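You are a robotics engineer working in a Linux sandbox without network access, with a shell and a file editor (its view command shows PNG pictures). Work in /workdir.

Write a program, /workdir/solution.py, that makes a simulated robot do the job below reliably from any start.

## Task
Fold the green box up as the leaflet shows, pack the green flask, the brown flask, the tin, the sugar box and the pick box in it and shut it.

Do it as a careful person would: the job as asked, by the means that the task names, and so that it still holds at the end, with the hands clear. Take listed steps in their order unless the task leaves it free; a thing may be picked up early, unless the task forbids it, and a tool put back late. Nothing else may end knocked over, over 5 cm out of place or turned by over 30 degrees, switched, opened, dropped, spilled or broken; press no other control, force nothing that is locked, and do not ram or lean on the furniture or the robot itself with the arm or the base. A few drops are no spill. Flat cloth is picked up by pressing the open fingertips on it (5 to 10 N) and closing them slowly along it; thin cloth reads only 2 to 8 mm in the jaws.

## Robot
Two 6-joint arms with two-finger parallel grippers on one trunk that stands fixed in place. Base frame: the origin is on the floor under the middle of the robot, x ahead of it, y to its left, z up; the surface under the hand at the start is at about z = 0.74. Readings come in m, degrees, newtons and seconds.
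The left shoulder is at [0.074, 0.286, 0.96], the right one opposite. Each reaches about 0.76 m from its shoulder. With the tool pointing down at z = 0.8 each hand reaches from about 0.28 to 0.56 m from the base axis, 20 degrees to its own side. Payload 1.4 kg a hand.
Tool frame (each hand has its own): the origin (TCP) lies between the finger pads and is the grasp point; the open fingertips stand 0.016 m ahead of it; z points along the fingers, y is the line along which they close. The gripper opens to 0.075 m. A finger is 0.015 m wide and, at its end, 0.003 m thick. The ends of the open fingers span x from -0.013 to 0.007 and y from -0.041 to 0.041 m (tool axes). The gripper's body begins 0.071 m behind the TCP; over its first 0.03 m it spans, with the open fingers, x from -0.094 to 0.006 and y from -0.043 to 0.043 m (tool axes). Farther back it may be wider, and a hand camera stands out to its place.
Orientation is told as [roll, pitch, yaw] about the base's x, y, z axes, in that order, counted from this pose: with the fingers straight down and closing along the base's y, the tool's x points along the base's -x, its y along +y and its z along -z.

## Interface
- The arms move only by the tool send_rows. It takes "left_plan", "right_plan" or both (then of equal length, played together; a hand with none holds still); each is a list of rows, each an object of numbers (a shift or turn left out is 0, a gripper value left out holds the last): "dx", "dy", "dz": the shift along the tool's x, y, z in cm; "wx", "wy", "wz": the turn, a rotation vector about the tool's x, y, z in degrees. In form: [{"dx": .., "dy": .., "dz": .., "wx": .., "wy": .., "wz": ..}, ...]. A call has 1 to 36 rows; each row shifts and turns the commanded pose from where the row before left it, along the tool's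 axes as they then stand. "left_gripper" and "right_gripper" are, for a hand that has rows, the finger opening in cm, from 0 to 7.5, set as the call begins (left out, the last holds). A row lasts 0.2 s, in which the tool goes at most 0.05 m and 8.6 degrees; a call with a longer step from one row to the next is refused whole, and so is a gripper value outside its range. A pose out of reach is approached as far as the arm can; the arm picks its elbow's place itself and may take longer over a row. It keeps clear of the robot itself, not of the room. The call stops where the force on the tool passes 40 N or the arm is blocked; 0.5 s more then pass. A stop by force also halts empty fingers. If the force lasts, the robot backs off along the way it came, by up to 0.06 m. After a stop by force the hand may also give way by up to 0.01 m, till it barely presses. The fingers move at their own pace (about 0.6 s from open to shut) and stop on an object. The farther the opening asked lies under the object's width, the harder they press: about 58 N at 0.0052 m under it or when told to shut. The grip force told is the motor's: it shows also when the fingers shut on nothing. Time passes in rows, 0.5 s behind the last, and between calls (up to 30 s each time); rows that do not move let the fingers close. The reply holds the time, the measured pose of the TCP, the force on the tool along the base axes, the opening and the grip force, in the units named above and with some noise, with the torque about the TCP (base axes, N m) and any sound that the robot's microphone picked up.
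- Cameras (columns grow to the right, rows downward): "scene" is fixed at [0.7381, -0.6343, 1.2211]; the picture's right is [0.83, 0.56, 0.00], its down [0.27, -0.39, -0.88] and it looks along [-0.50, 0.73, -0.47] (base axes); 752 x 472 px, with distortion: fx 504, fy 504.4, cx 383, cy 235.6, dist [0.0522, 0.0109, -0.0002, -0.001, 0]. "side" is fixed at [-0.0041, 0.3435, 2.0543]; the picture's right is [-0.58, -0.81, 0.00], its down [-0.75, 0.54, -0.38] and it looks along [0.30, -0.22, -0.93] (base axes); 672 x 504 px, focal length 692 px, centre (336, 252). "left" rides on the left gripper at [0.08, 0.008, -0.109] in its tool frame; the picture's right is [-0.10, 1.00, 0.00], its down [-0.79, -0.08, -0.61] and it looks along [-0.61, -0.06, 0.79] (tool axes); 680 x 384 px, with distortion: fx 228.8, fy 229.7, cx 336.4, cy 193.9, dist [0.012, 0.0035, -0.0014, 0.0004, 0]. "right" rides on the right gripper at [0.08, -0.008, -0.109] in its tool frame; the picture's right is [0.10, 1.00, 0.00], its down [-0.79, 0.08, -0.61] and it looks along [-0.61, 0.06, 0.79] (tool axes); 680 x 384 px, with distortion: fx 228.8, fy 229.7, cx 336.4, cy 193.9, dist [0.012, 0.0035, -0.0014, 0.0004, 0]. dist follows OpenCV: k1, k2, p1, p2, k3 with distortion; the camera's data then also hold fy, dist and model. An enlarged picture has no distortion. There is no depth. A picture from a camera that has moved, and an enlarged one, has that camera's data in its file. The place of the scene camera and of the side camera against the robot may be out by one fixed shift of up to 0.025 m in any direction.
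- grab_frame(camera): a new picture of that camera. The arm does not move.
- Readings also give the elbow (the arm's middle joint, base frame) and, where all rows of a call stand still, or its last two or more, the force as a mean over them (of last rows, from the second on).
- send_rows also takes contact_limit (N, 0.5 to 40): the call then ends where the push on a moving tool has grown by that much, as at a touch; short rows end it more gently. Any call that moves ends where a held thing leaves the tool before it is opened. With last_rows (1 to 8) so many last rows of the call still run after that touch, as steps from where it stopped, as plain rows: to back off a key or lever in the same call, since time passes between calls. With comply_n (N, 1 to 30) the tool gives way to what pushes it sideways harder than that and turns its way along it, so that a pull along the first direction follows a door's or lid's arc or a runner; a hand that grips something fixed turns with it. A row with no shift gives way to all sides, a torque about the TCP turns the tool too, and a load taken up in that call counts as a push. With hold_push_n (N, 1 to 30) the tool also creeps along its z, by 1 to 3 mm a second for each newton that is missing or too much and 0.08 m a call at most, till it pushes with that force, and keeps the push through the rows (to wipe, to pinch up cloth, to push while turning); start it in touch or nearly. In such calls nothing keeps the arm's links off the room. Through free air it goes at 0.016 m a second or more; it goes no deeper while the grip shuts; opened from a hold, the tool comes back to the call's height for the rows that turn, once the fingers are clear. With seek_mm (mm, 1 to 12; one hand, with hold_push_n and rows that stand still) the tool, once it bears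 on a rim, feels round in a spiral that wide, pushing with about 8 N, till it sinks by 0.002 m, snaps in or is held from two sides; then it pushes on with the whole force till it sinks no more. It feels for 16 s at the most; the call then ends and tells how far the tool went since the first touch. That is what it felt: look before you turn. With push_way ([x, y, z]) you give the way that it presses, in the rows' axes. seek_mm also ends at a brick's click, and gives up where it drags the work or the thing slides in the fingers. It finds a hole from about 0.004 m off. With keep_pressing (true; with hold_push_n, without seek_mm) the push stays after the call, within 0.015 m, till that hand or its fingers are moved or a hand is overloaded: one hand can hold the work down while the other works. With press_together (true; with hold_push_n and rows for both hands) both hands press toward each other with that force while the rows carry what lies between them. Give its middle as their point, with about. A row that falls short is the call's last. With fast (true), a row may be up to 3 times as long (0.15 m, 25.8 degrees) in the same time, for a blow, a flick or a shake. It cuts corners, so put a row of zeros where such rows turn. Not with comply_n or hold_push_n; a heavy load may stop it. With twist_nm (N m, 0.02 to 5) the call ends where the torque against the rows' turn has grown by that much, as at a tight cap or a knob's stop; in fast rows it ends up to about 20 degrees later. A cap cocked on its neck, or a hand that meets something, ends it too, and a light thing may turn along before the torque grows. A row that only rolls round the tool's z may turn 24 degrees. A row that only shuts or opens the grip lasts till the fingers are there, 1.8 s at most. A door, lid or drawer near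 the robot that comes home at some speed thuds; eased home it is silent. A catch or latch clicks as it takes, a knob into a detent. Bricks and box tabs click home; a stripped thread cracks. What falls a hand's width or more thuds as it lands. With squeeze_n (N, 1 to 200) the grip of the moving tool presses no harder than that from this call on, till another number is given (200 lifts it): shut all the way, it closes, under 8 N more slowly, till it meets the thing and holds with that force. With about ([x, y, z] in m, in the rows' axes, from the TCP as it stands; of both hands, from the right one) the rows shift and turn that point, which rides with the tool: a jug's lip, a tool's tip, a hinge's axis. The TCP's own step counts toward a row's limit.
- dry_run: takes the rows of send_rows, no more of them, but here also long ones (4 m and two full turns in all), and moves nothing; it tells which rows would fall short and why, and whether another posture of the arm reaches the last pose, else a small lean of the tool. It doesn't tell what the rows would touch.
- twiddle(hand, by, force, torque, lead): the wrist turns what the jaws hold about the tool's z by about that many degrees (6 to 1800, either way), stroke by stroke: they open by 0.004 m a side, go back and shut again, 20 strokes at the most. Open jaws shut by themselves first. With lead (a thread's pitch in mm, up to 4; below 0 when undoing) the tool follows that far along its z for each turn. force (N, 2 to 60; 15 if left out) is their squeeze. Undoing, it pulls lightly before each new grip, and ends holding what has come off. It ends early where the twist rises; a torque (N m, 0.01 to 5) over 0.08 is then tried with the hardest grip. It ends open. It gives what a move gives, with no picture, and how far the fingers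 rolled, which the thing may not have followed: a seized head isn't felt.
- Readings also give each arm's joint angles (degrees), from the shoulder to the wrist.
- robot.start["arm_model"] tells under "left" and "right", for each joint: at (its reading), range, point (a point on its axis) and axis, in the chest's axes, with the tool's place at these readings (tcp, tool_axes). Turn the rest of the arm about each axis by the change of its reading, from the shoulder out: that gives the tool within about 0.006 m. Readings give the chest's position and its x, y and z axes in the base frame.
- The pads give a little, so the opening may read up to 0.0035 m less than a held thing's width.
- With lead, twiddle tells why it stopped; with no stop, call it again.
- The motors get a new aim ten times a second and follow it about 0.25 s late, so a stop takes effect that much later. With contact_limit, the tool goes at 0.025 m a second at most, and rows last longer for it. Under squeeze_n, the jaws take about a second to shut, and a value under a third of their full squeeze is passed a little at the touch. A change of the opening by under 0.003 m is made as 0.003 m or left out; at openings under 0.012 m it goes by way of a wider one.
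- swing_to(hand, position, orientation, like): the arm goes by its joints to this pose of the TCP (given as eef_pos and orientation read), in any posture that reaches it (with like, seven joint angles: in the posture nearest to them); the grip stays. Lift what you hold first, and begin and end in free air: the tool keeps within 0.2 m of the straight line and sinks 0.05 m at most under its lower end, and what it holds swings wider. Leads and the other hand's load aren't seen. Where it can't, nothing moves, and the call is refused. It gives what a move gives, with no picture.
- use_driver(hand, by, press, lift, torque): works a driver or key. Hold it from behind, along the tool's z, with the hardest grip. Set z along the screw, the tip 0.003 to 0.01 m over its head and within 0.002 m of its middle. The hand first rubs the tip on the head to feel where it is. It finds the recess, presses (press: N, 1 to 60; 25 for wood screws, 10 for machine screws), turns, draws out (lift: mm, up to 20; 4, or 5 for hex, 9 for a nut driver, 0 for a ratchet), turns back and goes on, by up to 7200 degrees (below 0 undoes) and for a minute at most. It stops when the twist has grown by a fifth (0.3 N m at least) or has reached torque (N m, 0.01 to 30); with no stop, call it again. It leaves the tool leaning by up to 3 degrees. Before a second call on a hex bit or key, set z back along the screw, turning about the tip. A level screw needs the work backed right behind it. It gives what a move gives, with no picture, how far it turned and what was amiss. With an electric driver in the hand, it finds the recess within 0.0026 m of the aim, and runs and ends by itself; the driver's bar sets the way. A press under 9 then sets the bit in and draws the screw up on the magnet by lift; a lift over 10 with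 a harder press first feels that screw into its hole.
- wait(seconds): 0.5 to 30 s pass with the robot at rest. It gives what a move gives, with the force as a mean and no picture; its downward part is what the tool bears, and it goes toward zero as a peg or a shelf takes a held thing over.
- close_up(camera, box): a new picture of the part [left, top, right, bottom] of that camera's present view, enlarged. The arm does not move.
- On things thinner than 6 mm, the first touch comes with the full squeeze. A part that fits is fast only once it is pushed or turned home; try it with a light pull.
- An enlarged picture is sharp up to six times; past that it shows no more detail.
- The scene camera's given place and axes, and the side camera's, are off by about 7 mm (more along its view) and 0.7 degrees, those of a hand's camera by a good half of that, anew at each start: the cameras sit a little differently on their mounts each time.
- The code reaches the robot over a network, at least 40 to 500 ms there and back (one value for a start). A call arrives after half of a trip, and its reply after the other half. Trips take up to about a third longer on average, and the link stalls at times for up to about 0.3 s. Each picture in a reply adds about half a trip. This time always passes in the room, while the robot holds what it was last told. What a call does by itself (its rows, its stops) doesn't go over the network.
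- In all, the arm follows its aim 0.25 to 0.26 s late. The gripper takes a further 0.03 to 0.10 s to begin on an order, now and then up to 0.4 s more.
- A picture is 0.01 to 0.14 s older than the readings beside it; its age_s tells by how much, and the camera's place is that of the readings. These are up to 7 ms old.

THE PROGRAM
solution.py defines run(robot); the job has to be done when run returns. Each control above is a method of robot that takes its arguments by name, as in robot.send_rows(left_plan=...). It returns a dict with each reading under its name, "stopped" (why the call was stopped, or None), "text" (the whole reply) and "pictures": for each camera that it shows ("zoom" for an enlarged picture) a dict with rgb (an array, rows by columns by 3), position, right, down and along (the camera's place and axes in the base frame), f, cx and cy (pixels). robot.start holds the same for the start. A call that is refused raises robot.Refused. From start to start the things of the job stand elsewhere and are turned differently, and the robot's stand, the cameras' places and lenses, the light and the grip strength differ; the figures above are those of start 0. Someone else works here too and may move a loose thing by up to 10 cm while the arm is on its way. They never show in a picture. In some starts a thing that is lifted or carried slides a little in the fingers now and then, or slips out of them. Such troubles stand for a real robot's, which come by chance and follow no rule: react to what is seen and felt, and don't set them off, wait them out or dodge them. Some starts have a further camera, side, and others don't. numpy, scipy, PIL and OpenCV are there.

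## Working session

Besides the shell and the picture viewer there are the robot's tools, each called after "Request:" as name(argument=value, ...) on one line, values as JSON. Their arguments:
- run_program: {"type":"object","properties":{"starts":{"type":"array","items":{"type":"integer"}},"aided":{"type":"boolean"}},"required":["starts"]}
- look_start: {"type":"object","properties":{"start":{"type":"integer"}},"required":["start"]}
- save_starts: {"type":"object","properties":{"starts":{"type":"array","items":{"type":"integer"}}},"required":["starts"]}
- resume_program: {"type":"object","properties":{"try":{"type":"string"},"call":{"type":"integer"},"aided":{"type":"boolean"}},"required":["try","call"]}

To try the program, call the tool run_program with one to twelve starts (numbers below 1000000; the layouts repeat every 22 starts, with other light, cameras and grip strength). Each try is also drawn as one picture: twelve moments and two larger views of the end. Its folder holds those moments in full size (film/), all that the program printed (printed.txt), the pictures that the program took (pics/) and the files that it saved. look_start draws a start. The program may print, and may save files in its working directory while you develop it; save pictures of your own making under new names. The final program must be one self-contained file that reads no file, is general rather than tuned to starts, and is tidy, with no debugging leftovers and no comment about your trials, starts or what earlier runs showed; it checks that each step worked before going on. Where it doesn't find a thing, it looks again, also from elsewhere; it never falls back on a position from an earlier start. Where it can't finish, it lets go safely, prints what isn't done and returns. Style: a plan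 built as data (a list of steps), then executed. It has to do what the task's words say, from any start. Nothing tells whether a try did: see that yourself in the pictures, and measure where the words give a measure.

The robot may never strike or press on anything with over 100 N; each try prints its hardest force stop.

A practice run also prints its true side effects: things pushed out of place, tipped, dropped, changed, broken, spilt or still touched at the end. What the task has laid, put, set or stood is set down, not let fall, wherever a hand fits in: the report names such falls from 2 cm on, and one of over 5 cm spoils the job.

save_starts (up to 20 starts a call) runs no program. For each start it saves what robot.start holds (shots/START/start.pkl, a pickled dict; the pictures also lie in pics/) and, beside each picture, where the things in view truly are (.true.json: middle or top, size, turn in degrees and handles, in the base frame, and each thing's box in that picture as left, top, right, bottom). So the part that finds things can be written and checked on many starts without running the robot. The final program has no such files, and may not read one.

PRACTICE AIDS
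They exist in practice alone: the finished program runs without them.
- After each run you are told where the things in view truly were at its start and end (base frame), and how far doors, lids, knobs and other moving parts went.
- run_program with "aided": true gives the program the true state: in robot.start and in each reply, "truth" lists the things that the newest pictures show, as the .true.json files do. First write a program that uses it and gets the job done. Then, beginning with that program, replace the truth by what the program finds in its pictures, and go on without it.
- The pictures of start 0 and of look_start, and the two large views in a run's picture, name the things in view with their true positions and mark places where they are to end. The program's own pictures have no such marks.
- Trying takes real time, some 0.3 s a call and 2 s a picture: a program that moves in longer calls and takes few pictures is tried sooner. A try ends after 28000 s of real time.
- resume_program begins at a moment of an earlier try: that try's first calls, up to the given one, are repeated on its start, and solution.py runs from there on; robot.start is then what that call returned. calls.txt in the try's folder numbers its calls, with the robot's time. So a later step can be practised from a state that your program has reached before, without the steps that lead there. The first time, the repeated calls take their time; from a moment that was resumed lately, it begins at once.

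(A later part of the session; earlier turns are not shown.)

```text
far=88 near=88 top=7 FFE=86 NFE=85 NBE=86 FBE=83 top=56 top=73 front=90 NBE=99 FBE=98 FW=92 NW=98 flap=73 back=28 back=42 lid=7 back=88 lid=93 calls 700 sim 1631 real 1950

start 1024: the program ran to its end; ended at 1730 s after 654 calls; force stops 1, the hardest at 40 N; side effects: none; picture: runs/117_start1024/film.png
truly, at the start (base frame, m): green box middle [0.481, 0.203, 0.741], turned -170.0 degrees; green flask middle [0.427, -0.251, 0.758], turned -88.0 degrees; green box inside top [0.481, 0.202, 0.743], turned -170.0 degrees; brown flask middle [0.351, -0.254, 0.758], turned -88.0 degrees; tin middle [0.562, -0.203, 0.757], turned -88.0 degrees; sugar box middle [0.565, -0.293, 0.758], turned -88.0 degrees; pick box middle [0.496, -0.25, 0.757], turned -88.0 degrees; green box right back ear middle [0.369, 0.074, 0.741], turned to 0.0 degrees (shut 90.0, open 0.0); green box right side middle [0.35, 0.18, 0.741], turned to 0.0 degrees (shut 90.0, open 0.0); green box right lid wing middle [0.398, -0.029, 0.741], turned to 0.0 degrees (shut 90.0, open 0.0); green box right front ear middle [0.331, 0.286, 0.741], turned to -0.0 degrees (shut 90.0, open 0.0); green box back wall middle [0.5, 0.097, 0.741], turned to -0.0 degrees (shut 90.0, open 0.0); green box lid middle [0.518, -0.005, 0.741], turned to 0.0 degrees (shut 90.0, open 0.0); green box front wall middle [0.462, 0.31, 0.741], turned to -0.0 degrees (shut 90.0, open 0.0); kit goods board middle [0.458, -0.251, 0.744], turned -88.0 degrees; green box wall top middle [0.457, 0.339, 0.741], turned to -0.0 degrees (shut 90.0, open 0.0)
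truly, at the end (base frame, m): green box middle [0.421, 0.288, 0.741], turned -179.0 degrees; green flask middle [0.488, 0.288, 0.753], turned 91.0 degrees; green box inside top [0.421, 0.286, 0.743], turned -179.0 degrees; brown flask middle [0.442, 0.286, 0.753], turned 89.0 degrees; tin middle [0.39, 0.322, 0.752], turned -176.0 degrees; sugar box middle [0.393, 0.255, 0.753], turned 89.0 degrees; pick box middle [0.347, 0.285, 0.752], turned 92.0 degrees; green box wall top middle [0.42, 0.366, 0.794], turned to 92.4 degrees (shut 90.0, open 0.0); green box front wall middle [0.42, 0.37, 0.768], turned to 89.5 degrees (shut 90.0, open 0.0); kit goods board middle [0.458, -0.251, 0.744], turned -88.0 degrees; green box inner wall middle [0.42, 0.362, 0.768], turned to 86.9 degrees (shut 90.0, open 0.0); green box lid flap middle [0.42, 0.358, 0.771], turned to 87.0 degrees (shut 90.0, open 0.0); green box right lid wing middle [0.32, 0.283, 0.773], turned to 93.6 degrees (shut 90.0, open 0.0); green box right side middle [0.315, 0.286, 0.768], turned to 89.9 degrees (shut 90.0, open 0.0); green box lid middle [0.421, 0.281, 0.794], turned to 92.8 degrees (shut 90.0, open 0.0); green box left front ear middle [0.497, 0.367, 0.768], turned to 89.6 degrees (shut 90.0, open 0.0)
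truly, parts that move: green box right back ear turns from 90 (shut) to 0 (open) degrees: 0 at the start, -21.4 to 160.6 on the way, 91.1 at the end; green box right side turns from 90 (shut) to 0 (open) degrees: 0 at the start, 0 to 145.1 on the way, 89.9 at the end; green box right lid wing turns from 90 (shut) to 0 (open) degrees: 0 at the start, 0 to 157.4 on the way, 93.6 at the end; green box right front ear turns from 90 (shut) to 0 (open) degrees: -0 at the start, -21.2 to 144.9 on the way, 89.6 at the end; green box back wall turns from 90 (shut) to 0 (open) degrees: -0 at the start, -0.3 to 90.6 on the way, 87.8 at the end; green box lid turns from 90 (shut) to 0 (open) degrees: 0 at the start, -0.7 to 92.8 on the way, 92.8 at the end; green box front wall turns from 90 (shut) to 0 (open) degrees: -0 at the start, -0.1 to 90.7 on the way, 89.5 at the end; green box wall top turns from 90 (shut) to 0 (open) degrees: -0 at the start, -0 to 117.4 on the way, 92.4 at the end
Trying to find the blank and calibrate the arms: stopped in row 7 (left hand): the force on the tool passed its limit at 40 N (the readings are from after the stop); the commanded pose is now the measured one
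far=86 near=86 top=4 FFE=85 NFE=85 NBE=86 FBE=84 top=57 top=69 front=90 NBE=96 FBE=98 FW=100 NW=94 flap=71 back=27 back=43 lid=8 back=88 lid=93 calls 654 sim 1729 real 2003

start 1025: the program ran to its end; ended at 2188 s after 770 calls; force stops 0; side effects: none; picture: runs/117_start1025/film.png
truly, at the start (base frame, m): green box middle [0.485, 0.259, 0.741], turned 178.0 degrees; green flask middle [0.484, -0.258, 0.758], turned -75.0 degrees; green box inside top [0.485, 0.257, 0.743], turned 178.0 degrees; brown flask middle [0.411, -0.278, 0.758], turned -75.0 degrees; tin middle [0.604, -0.181, 0.757], turned -75.0 degrees; sugar box middle [0.628, -0.268, 0.758], turned -75.0 degrees; pick box middle [0.551, -0.241, 0.757], turned -75.0 degrees; green box right back ear middle [0.349, 0.156, 0.741], turned to 0.0 degrees (shut 90.0, open 0.0); green box right lid wing middle [0.356, 0.048, 0.741], turned to 0.0 degrees (shut 90.0, open 0.0); green box right side middle [0.352, 0.263, 0.741], turned to 0.0 degrees (shut 90.0, open 0.0); green box back wall middle [0.482, 0.15, 0.741], turned to -0.0 degrees (shut 90.0, open 0.0); green box lid middle [0.478, 0.048, 0.741], turned to 0.0 degrees (shut 90.0, open 0.0); green box lid flap middle [0.475, -0.051, 0.741], turned to 0.0 degrees (shut 90.0, open 0.0); green box right front ear middle [0.356, 0.371, 0.741], turned to -0.0 degrees (shut 90.0, open 0.0); green box left lid wing middle [0.601, 0.04, 0.741], turned to 0.0 degrees (shut 90.0, open 0.0); green box left back ear middle [0.615, 0.147, 0.741], turned to 0.0 degrees (shut 90.0, open 0.0)
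truly, at the end (base frame, m): green box middle [0.424, 0.283, 0.741], turned -180.0 degrees; green flask middle [0.493, 0.286, 0.753], turned -92.0 degrees; green box inside top [0.424, 0.281, 0.743], turned -180.0 degrees; brown flask middle [0.442, 0.283, 0.753], turned -89.0 degrees; tin middle [0.399, 0.252, 0.752], turned -166.0 degrees; sugar box middle [0.392, 0.319, 0.753], turned 91.0 degrees; pick box middle [0.351, 0.28, 0.752], turned -88.0 degrees; green box right front ear middle [0.346, 0.36, 0.768], turned to 89.6 degrees (shut 90.0, open 0.0); green box wall top middle [0.423, 0.361, 0.794], turned to 92.9 degrees (shut 90.0, open 0.0); green box front wall middle [0.423, 0.364, 0.768], turned to 89.5 degrees (shut 90.0, open 0.0); green box inner wall middle [0.423, 0.357, 0.768], turned to 86.3 degrees (shut 90.0, open 0.0); green box lid flap middle [0.423, 0.353, 0.768], turned to 85.9 degrees (shut 90.0, open 0.0); green box right side middle [0.317, 0.282, 0.768], turned to 89.7 degrees (shut 90.0, open 0.0); green box right lid wing middle [0.324, 0.278, 0.772], turned to 95.1 degrees (shut 90.0, open 0.0); green box lid middle [0.424, 0.276, 0.792], turned to 93.8 degrees (shut 90.0, open 0.0); kit goods board middle [0.515, -0.251, 0.744], turned -75.0 degrees
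truly, parts that move: green box right back ear turns from 90 (shut) to 0 (open) degrees: 0 at the start, -21.6 to 160.1 on the way, 90.1 at the end; green box right lid wing turns from 90 (shut) to 0 (open) degrees: 0 at the start, 0 to 159.7 on the way, 95.1 at the end; green box right side turns from 90 (shut) to 0 (open) degrees: 0 at the start, 0 to 145.1 on the way, 89.7 at the end; green box back wall turns from 90 (shut) to 0 (open) degrees: -0 at the start, -0.1 to 90.6 on the way, 87.8 at the end; green box lid turns from 90 (shut) to 0 (open) degrees: 0 at the start, -0.7 to 93.9 on the way, 93.8 at the end; green box lid flap turns from 90 (shut) to 0 (open) degrees: 0 at the start, -0.1 to 119.3 on the way, 85.9 at the end; green box right front ear turns from 90 (shut) to 0 (open) degrees: -0 at the start, -21.3 to 146 on the way, 89.6 at the end; green box left lid wing turns from 90 (shut) to 0 (open) degrees: 0 at the start, 0 to 151.7 on the way, 90.1 at the end
Trying to pack the sugar box: stopped in row 12 (right hand): the held thing left the tool; the commanded pose is now the measured one
Trying to pack the sugar box: the sugar box has slipped from the fingers
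far=89 near=86 top=4 FFE=85 NFE=86 NBE=86 FBE=83 top=58 top=67 front=90 NBE=96 FBE=99 FW=90 NW=96 flap=70 back=27 back=43 lid=8 back=88 lid=94 calls 770 sim 2187 real 2406

start 1026: the program ran to its end; ended at 1400 s after 582 calls; force stops 0; side effects: none; picture: runs/117_start1026/film.png
truly, at the start (base frame, m): green box middle [0.412, 0.144, 0.741], turned 174.0 degrees; green flask middle [0.378, -0.354, 0.758], turned -85.0 degrees; green box inside top [0.412, 0.142, 0.743], turned 174.0 degrees; brown flask middle [0.302, -0.361, 0.758], turned -85.0 degrees; tin middle [0.51, -0.299, 0.757], turned -85.0 degrees; sugar box middle [0.518, -0.388, 0.758], turned -85.0 degrees; pick box middle [0.447, -0.349, 0.757], turned -85.0 degrees; green box right lid wing middle [0.268, -0.057, 0.741], turned to 0.0 degrees (shut 90.0, open 0.0); green box right back ear middle [0.268, 0.05, 0.741], turned to 0.0 degrees (shut 90.0, open 0.0); green box lid middle [0.39, -0.066, 0.741], turned to 0.0 degrees (shut 90.0, open 0.0); green box back wall middle [0.401, 0.036, 0.741], turned to -0.0 degrees (shut 90.0, open 0.0); green box right side middle [0.279, 0.157, 0.741], turned to 0.0 degrees (shut 90.0, open 0.0); green box lid flap middle [0.38, -0.164, 0.741], turned to 0.0 degrees (shut 90.0, open 0.0); kit goods board middle [0.409, -0.353, 0.744], turned -85.0 degrees; green box left lid wing middle [0.512, -0.082, 0.741], turned to 0.0 degrees (shut 90.0, open 0.0); green box left back ear middle [0.533, 0.023, 0.741], turned to 0.0 degrees (shut 90.0, open 0.0)
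truly, at the end (base frame, m): green box middle [0.432, 0.276, 0.741], turned -178.0 degrees; green flask middle [0.498, 0.284, 0.753], turned -88.0 degrees; green box inside top [0.432, 0.275, 0.743], turned -178.0 degrees; brown flask middle [0.45, 0.28, 0.753], turned -90.0 degrees; tin middle [0.406, 0.247, 0.752], turned -172.0 degrees; sugar box middle [0.399, 0.311, 0.753], turned -89.0 degrees; pick box middle [0.357, 0.273, 0.752], turned -88.0 degrees; green box right front ear middle [0.353, 0.353, 0.768], turned to 89.6 degrees (shut 90.0, open 0.0); kit goods board middle [0.409, -0.353, 0.744], turned -85.0 degrees; green box wall top middle [0.43, 0.355, 0.794], turned to 93.0 degrees (shut 90.0, open 0.0); green box front wall middle [0.43, 0.358, 0.768], turned to 89.5 degrees (shut 90.0, open 0.0); green box inner wall middle [0.43, 0.351, 0.768], turned to 86.3 degrees (shut 90.0, open 0.0); green box lid flap middle [0.43, 0.347, 0.769], turned to 86.2 degrees (shut 90.0, open 0.0); green box right side middle [0.326, 0.273, 0.768], turned to 90.2 degrees (shut 90.0, open 0.0); green box right lid wing middle [0.331, 0.269, 0.772], turned to 92.0 degrees (shut 90.0, open 0.0); green box lid middle [0.433, 0.269, 0.793], turned to 93.6 degrees (shut 90.0, open 0.0)
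truly, parts that move: green box right lid wing turns from 90 (shut) to 0 (open) degrees: 0 at the start, 0 to 155.6 on the way, 92 at the end; green box right back ear turns from 90 (shut) to 0 (open) degrees: 0 at the start, -30.6 to 160.9 on the way, 90.3 at the end; green box lid turns from 90 (shut) to 0 (open) degrees: 0 at the start, -0.7 to 94.6 on the way, 93.6 at the end; green box back wall turns from 90 (shut) to 0 (open) degrees: -0 at the start, -0.2 to 90.6 on the way, 87.8 at the end; green box right side turns from 90 (shut) to 0 (open) degrees: 0 at the start, 0 to 148.1 on the way, 90.2 at the end; green box lid flap turns from 90 (shut) to 0 (open) degrees: 0 at the start, 0 to 122.2 on the way, 86.2 at the end; green box left lid wing turns from 90 (shut) to 0 (open) degrees: 0 at the start, 0 to 163.7 on the way, 96 at the end; green box left back ear turns from 90 (shut) to 0 (open) degrees: 0 at the start, -21.2 to 161.1 on the way, 94.1 at the end
far=85 near=87 top=3 FFE=84 NFE=85 NBE=84 FBE=83 top=58 top=69 front=90 NBE=96 FBE=96 FW=96 NW=92 flap=72 back=27 back=42 lid=8 back=88 lid=94 calls 582 sim 1400 real 1691

start 1027: the program ran to its end; ended at 1634 s after 608 calls; force stops 1, the hardest at 51 N; side effects: none; picture: runs/117_start1027/film.png
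truly, at the start (base frame, m): green box middle [0.43, 0.241, 0.741], turned -180.0 degrees; green flask middle [0.496, -0.245, 0.758], turned 82.0 degrees; green box inside top [0.43, 0.239, 0.743], turned -180.0 degrees; brown flask middle [0.572, -0.256, 0.758], turned 82.0 degrees; tin middle [0.355, -0.269, 0.757], turned 82.0 degrees; sugar box middle [0.369, -0.179, 0.758], turned 82.0 degrees; pick box middle [0.428, -0.234, 0.757], turned 82.0 degrees; green box right back ear middle [0.298, 0.133, 0.741], turned to 0.0 degrees (shut 90.0, open 0.0); green box right lid wing middle [0.309, 0.026, 0.741], turned to 0.0 degrees (shut 90.0, open 0.0); green box back wall middle [0.431, 0.132, 0.741], turned to -0.0 degrees (shut 90.0, open 0.0); green box lid middle [0.431, 0.029, 0.741], turned to 0.0 degrees (shut 90.0, open 0.0); green box right side middle [0.297, 0.24, 0.741], turned to 0.0 degrees (shut 90.0, open 0.0); green box lid flap middle [0.431, -0.069, 0.741], turned to 0.0 degrees (shut 90.0, open 0.0); green box left lid wing middle [0.553, 0.026, 0.741], turned to 0.0 degrees (shut 90.0, open 0.0); green box left back ear middle [0.564, 0.133, 0.741], turned to 0.0 degrees (shut 90.0, open 0.0); green box right front ear middle [0.297, 0.348, 0.741], turned to -0.0 degrees (shut 90.0, open 0.0)
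truly, at the end (base frame, m): green box middle [0.431, 0.269, 0.741], turned -180.0 degrees; green flask middle [0.499, 0.274, 0.753], turned -89.0 degrees; green box inside top [0.431, 0.267, 0.743], turned -180.0 degrees; brown flask middle [0.447, 0.274, 0.753], turned -89.0 degrees; tin middle [0.404, 0.238, 0.752], turned -9.0 degrees; sugar box middle [0.396, 0.304, 0.753], turned -91.0 degrees; pick box middle [0.357, 0.268, 0.752], turned -89.0 degrees; green box right front ear middle [0.353, 0.347, 0.768], turned to 89.6 degrees (shut 90.0, open 0.0); green box wall top middle [0.43, 0.347, 0.794], turned to 92.7 degrees (shut 90.0, open 0.0); green box front wall middle [0.43, 0.351, 0.768], turned to 89.5 degrees (shut 90.0, open 0.0); green box lid flap middle [0.43, 0.339, 0.772], turned to 87.3 degrees (shut 90.0, open 0.0); green box inner wall middle [0.43, 0.343, 0.768], turned to 86.5 degrees (shut 90.0, open 0.0); kit goods board middle [0.466, -0.239, 0.744], turned 82.0 degrees; green box right lid wing middle [0.33, 0.264, 0.774], turned to 93.1 degrees (shut 90.0, open 0.0); green box right side middle [0.324, 0.268, 0.768], turned to 89.8 degrees (shut 90.0, open 0.0); green box lid middle [0.431, 0.262, 0.794], turned to 92.5 degrees (shut 90.0, open 0.0)
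truly, parts that move: green box right back ear turns from 90 (shut) to 0 (open) degrees: 0 at the start, -29.7 to 160.1 on the way, 90 at the end; green box right lid wing turns from 90 (shut) to 0 (open) degrees: 0 at the start, 0 to 157.1 on the way, 93.1 at the end; green box back wall turns from 90 (shut) to 0 (open) degrees: -0 at the start, -0.2 to 90.6 on the way, 87.8 at the end; green box lid turns from 90 (shut) to 0 (open) degrees: 0 at the start, -0.8 to 93.2 on the way, 92.5 at the end; green box right side turns from 90 (shut) to 0 (open) degrees: 0 at the start, 0 to 147.6 on the way, 89.8 at the end; green box lid flap turns from 90 (shut) to 0 (open) degrees: 0 at the start, 0 to 124 on the way, 87.3 at the end; green box left lid wing turns from 90 (shut) to 0 (open) degrees: 0 at the start, 0 to 152.3 on the way, 90.3 at the end; green box left back ear turns from 90 (shut) to 0 (open) degrees: 0 at the start, -23.2 to 161.3 on the way, 94.4 at the end
Trying to fold the near wing in: stopped in row 2 (left hand): the force on the tool passed its limit at 51 N (the readings are from after the stop); the commanded pose is now the measured one
far=86 near=87 top=6 FFE=86 NFE=85 NBE=85 FBE=83 top=56 top=67 front=90 NBE=95 FBE=96 FW=90 NW=93 flap=73 back=27 back=43 lid=9 back=88 lid=92 calls 608 sim 1634 real 1897

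start 1028: the program ran to its end; ended at 1659 s after 659 calls; force stops 1, the hardest at 40 N; side effects: none; picture: runs/117_start1028/film.png
truly, at the start (base frame, m): green box middle [0.476, 0.214, 0.741], turned -173.0 degrees; green flask middle [0.419, -0.313, 0.758], turned -95.0 degrees; green box inside top [0.477, 0.213, 0.743], turned -173.0 degrees; brown flask middle [0.343, -0.307, 0.758], turned -95.0 degrees; tin middle [0.558, -0.281, 0.757], turned -95.0 degrees; sugar box middle [0.55, -0.371, 0.758], turned -95.0 degrees; pick box middle [0.487, -0.32, 0.757], turned -95.0 degrees; green box right lid wing middle [0.381, -0.014, 0.741], turned to 0.0 degrees (shut 90.0, open 0.0); green box right back ear middle [0.358, 0.091, 0.741], turned to 0.0 degrees (shut 90.0, open 0.0); green box right side middle [0.344, 0.198, 0.741], turned to 0.0 degrees (shut 90.0, open 0.0); green box lid middle [0.502, 0.005, 0.741], turned to 0.0 degrees (shut 90.0, open 0.0); green box back wall middle [0.49, 0.107, 0.741], turned to -0.0 degrees (shut 90.0, open 0.0); green box lid flap middle [0.514, -0.093, 0.741], turned to 0.0 degrees (shut 90.0, open 0.0); green box right front ear middle [0.331, 0.305, 0.741], turned to -0.0 degrees (shut 90.0, open 0.0); kit goods board middle [0.449, -0.317, 0.744], turned -95.0 degrees; green box left lid wing middle [0.624, 0.016, 0.741], turned to 0.0 degrees (shut 90.0, open 0.0)
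truly, at the end (base frame, m): green box middle [0.406, 0.278, 0.741], turned -178.0 degrees; green flask middle [0.472, 0.278, 0.753], turned 92.0 degrees; green box inside top [0.406, 0.276, 0.743], turned -178.0 degrees; brown flask middle [0.427, 0.274, 0.753], turned 88.0 degrees; tin middle [0.373, 0.31, 0.752], turned 176.0 degrees; sugar box middle [0.379, 0.244, 0.753], turned 91.0 degrees; pick box middle [0.332, 0.276, 0.752], turned -87.0 degrees; green box right front ear middle [0.326, 0.354, 0.768], turned to 89.6 degrees (shut 90.0, open 0.0); green box wall top middle [0.403, 0.357, 0.795], turned to 90.0 degrees (shut 90.0, open 0.0); green box front wall middle [0.403, 0.36, 0.768], turned to 89.5 degrees (shut 90.0, open 0.0); green box lid flap middle [0.404, 0.348, 0.773], turned to 87.7 degrees (shut 90.0, open 0.0); green box inner wall middle [0.403, 0.353, 0.768], turned to 89.3 degrees (shut 90.0, open 0.0); kit goods board middle [0.449, -0.317, 0.744], turned -95.0 degrees; green box right lid wing middle [0.303, 0.271, 0.775], turned to 88.0 degrees (shut 90.0, open 0.0); green box right side middle [0.299, 0.275, 0.768], turned to 89.7 degrees (shut 90.0, open 0.0); green box lid middle [0.406, 0.271, 0.795], turned to 92.0 degrees (shut 90.0, open 0.0)
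truly, parts that move: green box right lid wing turns from 90 (shut) to 0 (open) degrees: 0 at the start, 0 to 146.4 on the way, 88 at the end; green box right back ear turns from 90 (shut) to 0 (open) degrees: 0 at the start, -20.3 to 160.8 on the way, 89.9 at the end; green box right side turns from 90 (shut) to 0 (open) degrees: 0 at the start, 0 to 145 on the way, 89.7 at the end; green box lid turns from 90 (shut) to 0 (open) degrees: 0 at the start, -0.6 to 92 on the way, 92 at the end; green box back wall turns from 90 (shut) to 0 (open) degrees: -0 at the start, -0.4 to 90.6 on the way, 87.6 at the end; green box lid flap turns from 90 (shut) to 0 (open) degrees: 0 at the start, 0 to 129.4 on the way, 87.7 at the end; green box right front ear turns from 90 (shut) to 0 (open) degrees: -0 at the start, -20.1 to 144.7 on the way, 89.6 at the end; green box left lid wing turns from 90 (shut) to 0 (open) degrees: 0 at the start, 0 to 153 on the way, 90.8 at the end
Trying to roll the front wall in and lock it: stopped in row 6 (left hand): the force on the tool passed its limit at 40 N (the readings are from after the stop); the commanded pose is now the measured one
Trying to pack the brown flask: the brown flask is not between the fingers
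far=86 near=86 top=2 FFE=84 NFE=85 NBE=86 FBE=83 top=53 top=63 front=90 NBE=96 FBE=98 FW=91 NW=87 flap=76 back=27 back=43 lid=9 back=88 lid=92 calls 659 sim 1659 real 1891

start 1029: the program ran to its end; ended at 1865 s after 730 calls; force stops 0; side effects: none; picture: runs/117_start1029/film.png
truly, at the start (base frame, m): green box middle [0.424, 0.205, 0.741], turned 178.0 degrees; green flask middle [0.501, -0.313, 0.758], turned 116.0 degrees; green box inside top [0.424, 0.204, 0.743], turned 178.0 degrees; brown flask middle [0.569, -0.279, 0.758], turned 116.0 degrees; tin middle [0.399, -0.413, 0.757], turned 116.0 degrees; sugar box middle [0.359, -0.332, 0.758], turned 116.0 degrees; pick box middle [0.439, -0.343, 0.757], turned 116.0 degrees; green box right lid wing middle [0.296, -0.006, 0.741], turned to 0.0 degrees (shut 90.0, open 0.0); green box right back ear middle [0.288, 0.102, 0.741], turned to 0.0 degrees (shut 90.0, open 0.0); green box lid middle [0.418, -0.006, 0.741], turned to 0.0 degrees (shut 90.0, open 0.0); green box back wall middle [0.421, 0.097, 0.741], turned to -0.0 degrees (shut 90.0, open 0.0); green box lid flap middle [0.415, -0.104, 0.741], turned to 0.0 degrees (shut 90.0, open 0.0); green box right side middle [0.291, 0.209, 0.741], turned to 0.0 degrees (shut 90.0, open 0.0); green box left lid wing middle [0.541, -0.013, 0.741], turned to 0.0 degrees (shut 90.0, open 0.0); green box left back ear middle [0.554, 0.094, 0.741], turned to 0.0 degrees (shut 90.0, open 0.0); green box right front ear middle [0.295, 0.317, 0.741], turned to -0.0 degrees (shut 90.0, open 0.0)
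truly, at the end (base frame, m): green box middle [0.432, 0.277, 0.741], turned -180.0 degrees; green flask middle [0.5, 0.274, 0.753], turned 89.0 degrees; green box inside top [0.432, 0.275, 0.743], turned -180.0 degrees; brown flask middle [0.454, 0.272, 0.753], turned 85.0 degrees; tin middle [0.401, 0.308, 0.752], turned 27.0 degrees; sugar box middle [0.401, 0.243, 0.753], turned 88.0 degrees; pick box middle [0.357, 0.278, 0.752], turned 90.0 degrees; green box wall top middle [0.432, 0.355, 0.794], turned to 94.4 degrees (shut 90.0, open 0.0); green box front wall middle [0.432, 0.358, 0.768], turned to 89.5 degrees (shut 90.0, open 0.0); green box inner wall middle [0.432, 0.351, 0.768], turned to 84.8 degrees (shut 90.0, open 0.0); green box lid flap middle [0.432, 0.347, 0.766], turned to 85.1 degrees (shut 90.0, open 0.0); kit goods board middle [0.473, -0.326, 0.744], turned 116.0 degrees; green box right side middle [0.325, 0.276, 0.768], turned to 89.8 degrees (shut 90.0, open 0.0); green box right lid wing middle [0.332, 0.272, 0.771], turned to 95.3 degrees (shut 90.0, open 0.0); green box lid middle [0.432, 0.27, 0.791], turned to 94.7 degrees (shut 90.0, open 0.0); green box left front ear middle [0.509, 0.355, 0.768], turned to 89.6 degrees (shut 90.0, open 0.0)
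truly, parts that move: green box right lid wing turns from 90 (shut) to 0 (open) degrees: 0 at the start, 0 to 160.9 on the way, 95.3 at the end; green box right back ear turns from 90 (shut) to 0 (open) degrees: 0 at the start, -22.2 to 161.2 on the way, 89.6 at the end; green box lid turns from 90 (shut) to 0 (open) degrees: 0 at the start, -0.7 to 94.7 on the way, 94.7 at the end; green box back wall turns from 90 (shut) to 0 (open) degrees: -0 at the start, -0.2 to 90.6 on the way, 87.8 at the end; green box lid flap turns from 90 (shut) to 0 (open) degrees: 0 at the start, 0 to 118.3 on the way, 85.1 at the end; green box right side turns from 90 (shut) to 0 (open) degrees: 0 at the start, 0 to 145.7 on the way, 89.8 at the end; green box left lid wing turns from 90 (shut) to 0 (open) degrees: 0 at the start, 0 to 148.8 on the way, 88.5 at the end; green box left back ear turns from 90 (shut) to 0 (open) degrees: 0 at the start, -22.9 to 161.5 on the way, 94.6 at the end
Trying to roll the front wall in and lock it: the finger has ridden up the wall
Trying to shut the lid: the lid is not down
Trying to shut the lid: the lid is not down
Trying to shut the lid: the lid is not down
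far=86 near=86 top=7 FFE=86 NFE=85 NBE=85 FBE=83 top=56 top=70 front=90 NBE=96 FBE=96 FW=89 NW=96 flap=69 back=28 back=42 lid=7 back=88 lid=95 calls 730 sim 1865 real 2053
```

```bash
cd /workdir && for s in 1027 1028 1024; do echo == $s; grep -B9 -A3 'passed its limit' runs/117_start$s/trace.txt | cut -c1-150; done; echo; grep -A200 'STEP 24' runs/117_start1029/trace.txt | grep -E 'LOOK|shut_lid' | cut -c1-170
```

```text
== 1027
322 brace R 64 -312 -2 e -6 -2 -3 F 1 0 -20 w0/39 box -1 -2 1   
323 approach L -129 -237 20 e -0 -2 -2 F -0 1 3 w54/0 box -1 -2 1   
324 approach LOOK n99 s0.96 c0.98 k1 B 466 349 0 box -1 -2 1  
325 approach L -129 -236 20 e -0 -1 -2 F -1 1 4 w54/0 box -1 -2 1   
326 pinch L -150 -228 1 e -4 -0 3 F 5 -0 -5 w55/2 box -1 -2 1   
327 pinch L -114 -236 2 e -6 -12 2 F 6 2 -18 w55/1 box -1 -2 1   
328 pinch L -114 -236 2 e -5 -12 1 F 6 2 -18 w48/11 box -1 -2 1   
329 pinch L -98 -239 2 e -5 -11 1 F 6 2 -18 w48/10 box -0 -2 1 NW=8  
330 pinch L -100 -240 3 e -7 -12 2 F 5 3 -5 w42/11 box 1 -2 -0 NW=46  
331 pinch L -118 -234 31 e 1 -12 -10 F - w64/0 box 7 -4 1 NW=22  stopped in row 2 (left hand): the force on the tool passed its limit at 51 N (the rea
332 relax L -118 -234 31 e 0 -1 0 F -0 0 0 w50/0 box 7 -4 1   
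333 withdraw L -115 -233 82 e 3 1 1 F -0 -0 0 w70/0 box 7 -4 1   
334 park L -166 123 200 e -0 1 2 F 0 0 -1 w70/0 box 7 -4 1   
== 1028
221 run STEP 10 roll the front wall in and lock it
222 approach L -23 144 19 e -3 1 -3 F 1 -0 4 w66/0 box 0 0 0   
223 approach LOOK n119 s0.58 c0.95 k1 B 422 343 1 box -3 6 -1  
224 approach L -23 144 18 e -3 1 -4 F 1 -0 4 w66/0 box -3 6 -1   
225 settle L -22 140 20 e -2 -3 -2 F 0 0 2 w66/0 box -3 6 -1   
226 settle L -20 143 22 e -0 1 -0 F 0 -0 1 w66/0 box -3 6 -1   
227 pinch L -16 144 1 e 4 6 3 F 0 -5 -2 w66/2 box -3 6 -1   
228 pinch L -16 98 3 e 4 5 3 F 1 -8 -20 w66/2 box -3 6 -1 top=67  
229 pinch L -16 97 2 e 4 5 2 F 1 -7 -20 w64/10 box -3 6 -1 top=78  
230 pinch L -15 82 4 e 5 9 3 F - w59/2 box -2 6 -1 front=4  stopped in row 6 (left hand): the force on the tool passed its limit at 40 N (the readings
231 relax L -16 119 6 e 0 4 1 F -0 -1 -1 w51/2 box -2 6 -1   
232 withdraw L -14 119 57 e 1 4 2 F -0 -1 -1 w71/0 box -2 6 -1 front=1 top=63  
233 park L -120 130 200 e 0 1 2 F -0 -0 -2 w71/0 box -2 6 -1   
== 1024
16 drag L -1 1 -5 e -1 1 -6 F -0 0 -18 w75/0    
17 drag L -47 171 34 e 6 4 2 F -1 -0 -1 w75/0    
18 survey L -66 -30 212 e 4 0 2 F -0 -0 -2 w0/40    
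19 survey LOOK n184 s0.98 c1.00 k5 B 407 321 12   
20 approach L -3 1 20 e -3 1 -1 F 0 -0 0 w74/0    
21 approach LOOK n46 s0.96 c1.00 k1 B 407 322 12   
22 approach L -3 -1 19 e -3 -1 -2 F 0 0 2 w74/0    
23 settle L -2 1 20 e -2 1 -2 F 0 -0 1 w74/0    
24 settle L -2 -0 20 e -2 -0 -1 F 0 0 1 w74/0    
25 drag L -1 0 -1 e -1 0 -2 F - w74/0    stopped in row 7 (left hand): the force on the tool passed its limit at 40 N (the readings are from after the
26 relax L -1 0 -1 e 0 -0 0 F -0 -0 -1 w74/0    
27 withdraw L 3 0 51 e 4 -0 1 F -0 -0 -1 w74/0    
28 park L -74 169 200 e 1 3 2 F -0 -1 -1 w74/0    

614 approach LOOK n116 s0.81 c0.97 k1 B 423 271 2 box -2 3 -0  
629 shut_lid held 93 R -31 1 51 e -1 -7 -6 F -0 0 -4 w0/38 box -1 3 -2   
630 shut_lid held 93 R -31 2 51 e -1 -7 -6 F -0 0 -4 w0/37 box -1 3 -2   
631 shut_lid held 55 R -28 5 117 e 2 -4 -0 F 0 1 -1 w0/37 box -1 3 -2   
633 shut_lid held -70 R -109 -571 208 e -0 -2 -1 F 0 1 -1 w0/37 box -1 3 -2   
635 survey LOOK n255 s0.95 c0.88 k8 back:87~0.9/88 lid:78~4.7/95 B 423 276 -1 box -2 -1 -0  
644 survey LOOK n171 s0.85 c0.92 k8 back:84~1.9/88 lid:45~3.9/95 B 431 277 -1 box -10 -3 -0  
646 approach BADLOOK n49 s0.32 c0.26 k1 B 431 277 -1 box -10 -3 -0  
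649 survey LOOK n173 s0.86 c0.92 k1 B 430 278 -0 box -9 -3 -0  
663 shut_lid held 93 R -34 3 51 e -4 -6 -7 F -0 -1 -3 w0/40 box -9 -3 -0   
664 shut_lid held 93 R -34 3 51 e -4 -5 -7 F -0 -1 -3 w0/40 box -9 -3 -0   
665 shut_lid held 54 R -28 9 123 e 2 1 6 F -0 0 0 w0/40 box -9 -3 -0   
667 shut_lid held -71 R -97 -578 209 e -1 0 0 F -0 -0 0 w0/40 box -9 -3 -0   
669 survey LOOK n175 s0.90 c0.94 k8 back:86~2.1/88 lid:70~2.8/95 B 432 277 -0 box -11 -2 -0  
678 survey BADLOOK n166 s0.85 c0.95 k8 back:83~1.5/88 lid:102~12.9/95 B 432 277 -0 box -11 -2 -0  
680 survey LOOK n254 s0.90 c0.97 k8 back:87~0.8/88 lid:93~0.7/95 B 421 279 0 box 1 -5 -1  
682 shut_lid held 80 R -36 7 72 e -6 1 -5 F -1 -4 3 w0/40 box 1 -5 -1   
683 shut_lid held 94 R -39 -1 50 e -9 -6 -15 F 0 -1 -6 w0/40 box 1 -5 -1   
684 shut_lid held 96 R -40 1 47 e -10 -7 -11 F 3 4 -14 w0/40 box 1 -5 -1 lid=92 back=90 flap=88  
685 shut_lid held 96 R -40 2 47 e -10 -7 -11 F 3 4 -14 w0/40 box 1 -5 -1   
686 shut_lid held 54 R -32 11 125 e -2 3 7 F 1 1 -1 w0/40 box 1 -4 -1 lid=94 back=88 flap=86  
688 shut_lid held -70 R -94 -583 212 e -2 -4 4 F 0 0 -1 w0/40 box 1 -4 -1   
690 survey LOOK n251 s0.93 c0.86 k8 back:88~0.9/88 lid:41~3.4/94 B 422 275 -0 box -0 1 -0  
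699 survey LOOK n250 s0.93 c0.87 k8 back:87~0.9/88 lid:42~3.4/94 B 421 276 -0 box 0 0 -0  
701 approach BADLOOK n45 s0.30 c0.26 k1 B 421 276 -0 box 0 0 -0  
704 survey LOOK n246 s0.91 c0.85 k1 B 422 276 -0 box -0 -0 -0  
717 shut_lid held 93 R -35 2 51 e -5 -6 -6 F 0 1 -4 w0/40 box -0 -0 -0   
718 shut_lid held 93 R -34 3 51 e -4 -6 -6 F 0 0 -4 w0/40 box -0 -0 -0   
719 shut_lid held 55 R -30 8 121 e 0 -0 4 F -0 -0 0 w0/40 box -0 -0 -0   
721 shut_lid held -70 R -88 -579 213 e -1 -2 4 F -0 0 -2 w0/40 box -0 -0 -0   
723 survey LOOK n238 s0.91 c0.90 k8 back:86~0.9/88 lid:95~1.2/95 B 424 277 -0 box -2 -1 -0  
```

```bash
cd /workdir && ls && wc -l src/*.py && cat dev/mk.sh && cat src/i_plan.py
```

```text
__pycache__
dev
pics
runs
shots
solution.py
src
start0
  265 src/a_geometry.py
  132 src/b_box.py
  243 src/c_seeing.py
  148 src/d_goods.py
  160 src/e_hands.py
  228 src/f_bench.py
  345 src/g_folding.py
  311 src/h_packing.py
   71 src/i_plan.py
 1903 total
#!/bin/bash
# mk.sh final | mk.sh [LAST] [RUNPREFIX FIRST] [extra.py]
cd /workdir; cat src/*.py > solution.py
[ "$1" = final ] && exit
cat dev/rig.py >> solution.py
if [ -n "$2" ]; then echo "RESUME, FIRST, LAST = '$2*/ck_$3.pkl', 0, ${1:-None}" >> solution.py; grep " CK $3\$" runs/$2*/trace.txt | sed 's#runs/##; s#/trace.txt##; s# mark CK.*##' | tr '\n' ' '; else echo "RESUME, FIRST, LAST = None, 0, ${1:-None}" >> solution.py; fi
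[ -n "$4" ] && cat $4 >> solution.py
python -m py_compile solution.py
# ---------------------------------------------------------------- the plan

# A step names its action, the view in which it is checked, the least angles that its folds must show there,
# and how often it may be begun.
Step = namedtuple("Step", "what action arguments view least tries", defaults=((), "whole", {}, 6))
EARS = ("far front ear", "near front ear", "near back ear", "far back ear")
PLAN = [
    Step("find the blank and calibrate the arms", Packer.set_up),
    *(Step(f"fold the {side} side up", Packer.fold, (side,), "walls", {side: 74}) for side in ("far", "near")),
    Step("lift the edge of the inner wall", Packer.lift_edge, ("top",), "whole", {"top": LIFTED}),
    *(Step(f"turn the {ear} in", Packer.fold_ear, (ear,), "walls", {ear: 74}) for ear in EARS),
    Step("crease the top of the front wall", Packer.crease_top, (), "whole", {"top": 38}),
    Step("bend the inner wall over", Packer.fold, ("top",), "whole", {"top": 55}),
    Step("roll the front wall in and lock it", Packer.lock_front, (), "whole", {"front": 80}),
    *(Step(f"press the {ear} square", Packer.square_ear, (ear,), "walls", {ear: 78}) for ear in EARS[2:]),
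    *(Step(f"fold the {wing} in", Packer.fold, (wing,), "wings", {wing: 82}) for wing in ("far wing", "near wing")),
    Step("fold the flap in", Packer.fold, ("flap",), "flap", {"flap": 55}),
    Step("fold the back wall up", Packer.fold_back, (), "whole", {"back": 15}),
    Step("raise the lid", Packer.raise_lid, (), "whole", {"back": 33, "lid": -9}),
    *(Step(f"pack the {name}", Packer.pack, (name,), "walls", tries=9) for name in GOODS),
    Step("see that all the goods lie in the box", Packer.check_goods, (), "walls"),
    Step("shut the lid", Packer.shut_lid, (), "whole", {"back": 82, "lid": 84})]


class Job(Packer):
    """Carries out steps, beginning each anew when it goes wrong."""

    def put_down(self, h):
        if self.carried and self.carried[0] == h and self.holds():
            self.hand_over()

    def withdraw(self, h):
        if self.carried and self.carried[0] == h:
            self.let_go()
        clear = self.eased(h, shifted(self.goal(h), .05 * UP * (self.goal(h)[2, 3] < TABLE + .15)))
        self.go({h: [Way(rest=2), Way(clear, speed=.06)]}, {h: self.width(h) + .02}, squeeze_n=200)
        self.park(h)

    def back_off(self):
        """Stops pressing, lays down what is carried, lets go and takes the hands away, upward first."""
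        self.braced = {}
        for h, move in itertools.product(HANDS, (self.relax, self.put_down, self.withdraw, self.relax)):
            try:
                move(h)
            except (Trouble, self.robot.Refused) as trouble:
                print(f"Backing off: {trouble}")

    def carry_out(self, step):
        for attempt in range(step.tries):
            try:
                if attempt:
                    self.back_off()
                    if step is not PLAN[0]:
                        self.survey(step.view, *step.least)
                step.action(self, *step.arguments)
                if all(self.angles[name] >= least for name, least in step.least.items()):
                    return True
                raise Trouble("the fold does not stay")
            except (Trouble, self.robot.Refused) as trouble:
                print(f"Trying to {step.what}: {trouble}")
                self.leeway += .012 * ("body" in str(trouble))
        return False


def run(robot):
    job = Job(robot)
    for i, step in enumerate(PLAN):
        if not job.carry_out(step):
            print("Not done: " + "; ".join(step.what for step in PLAN[i:]))
            break
    job.back_off()
```

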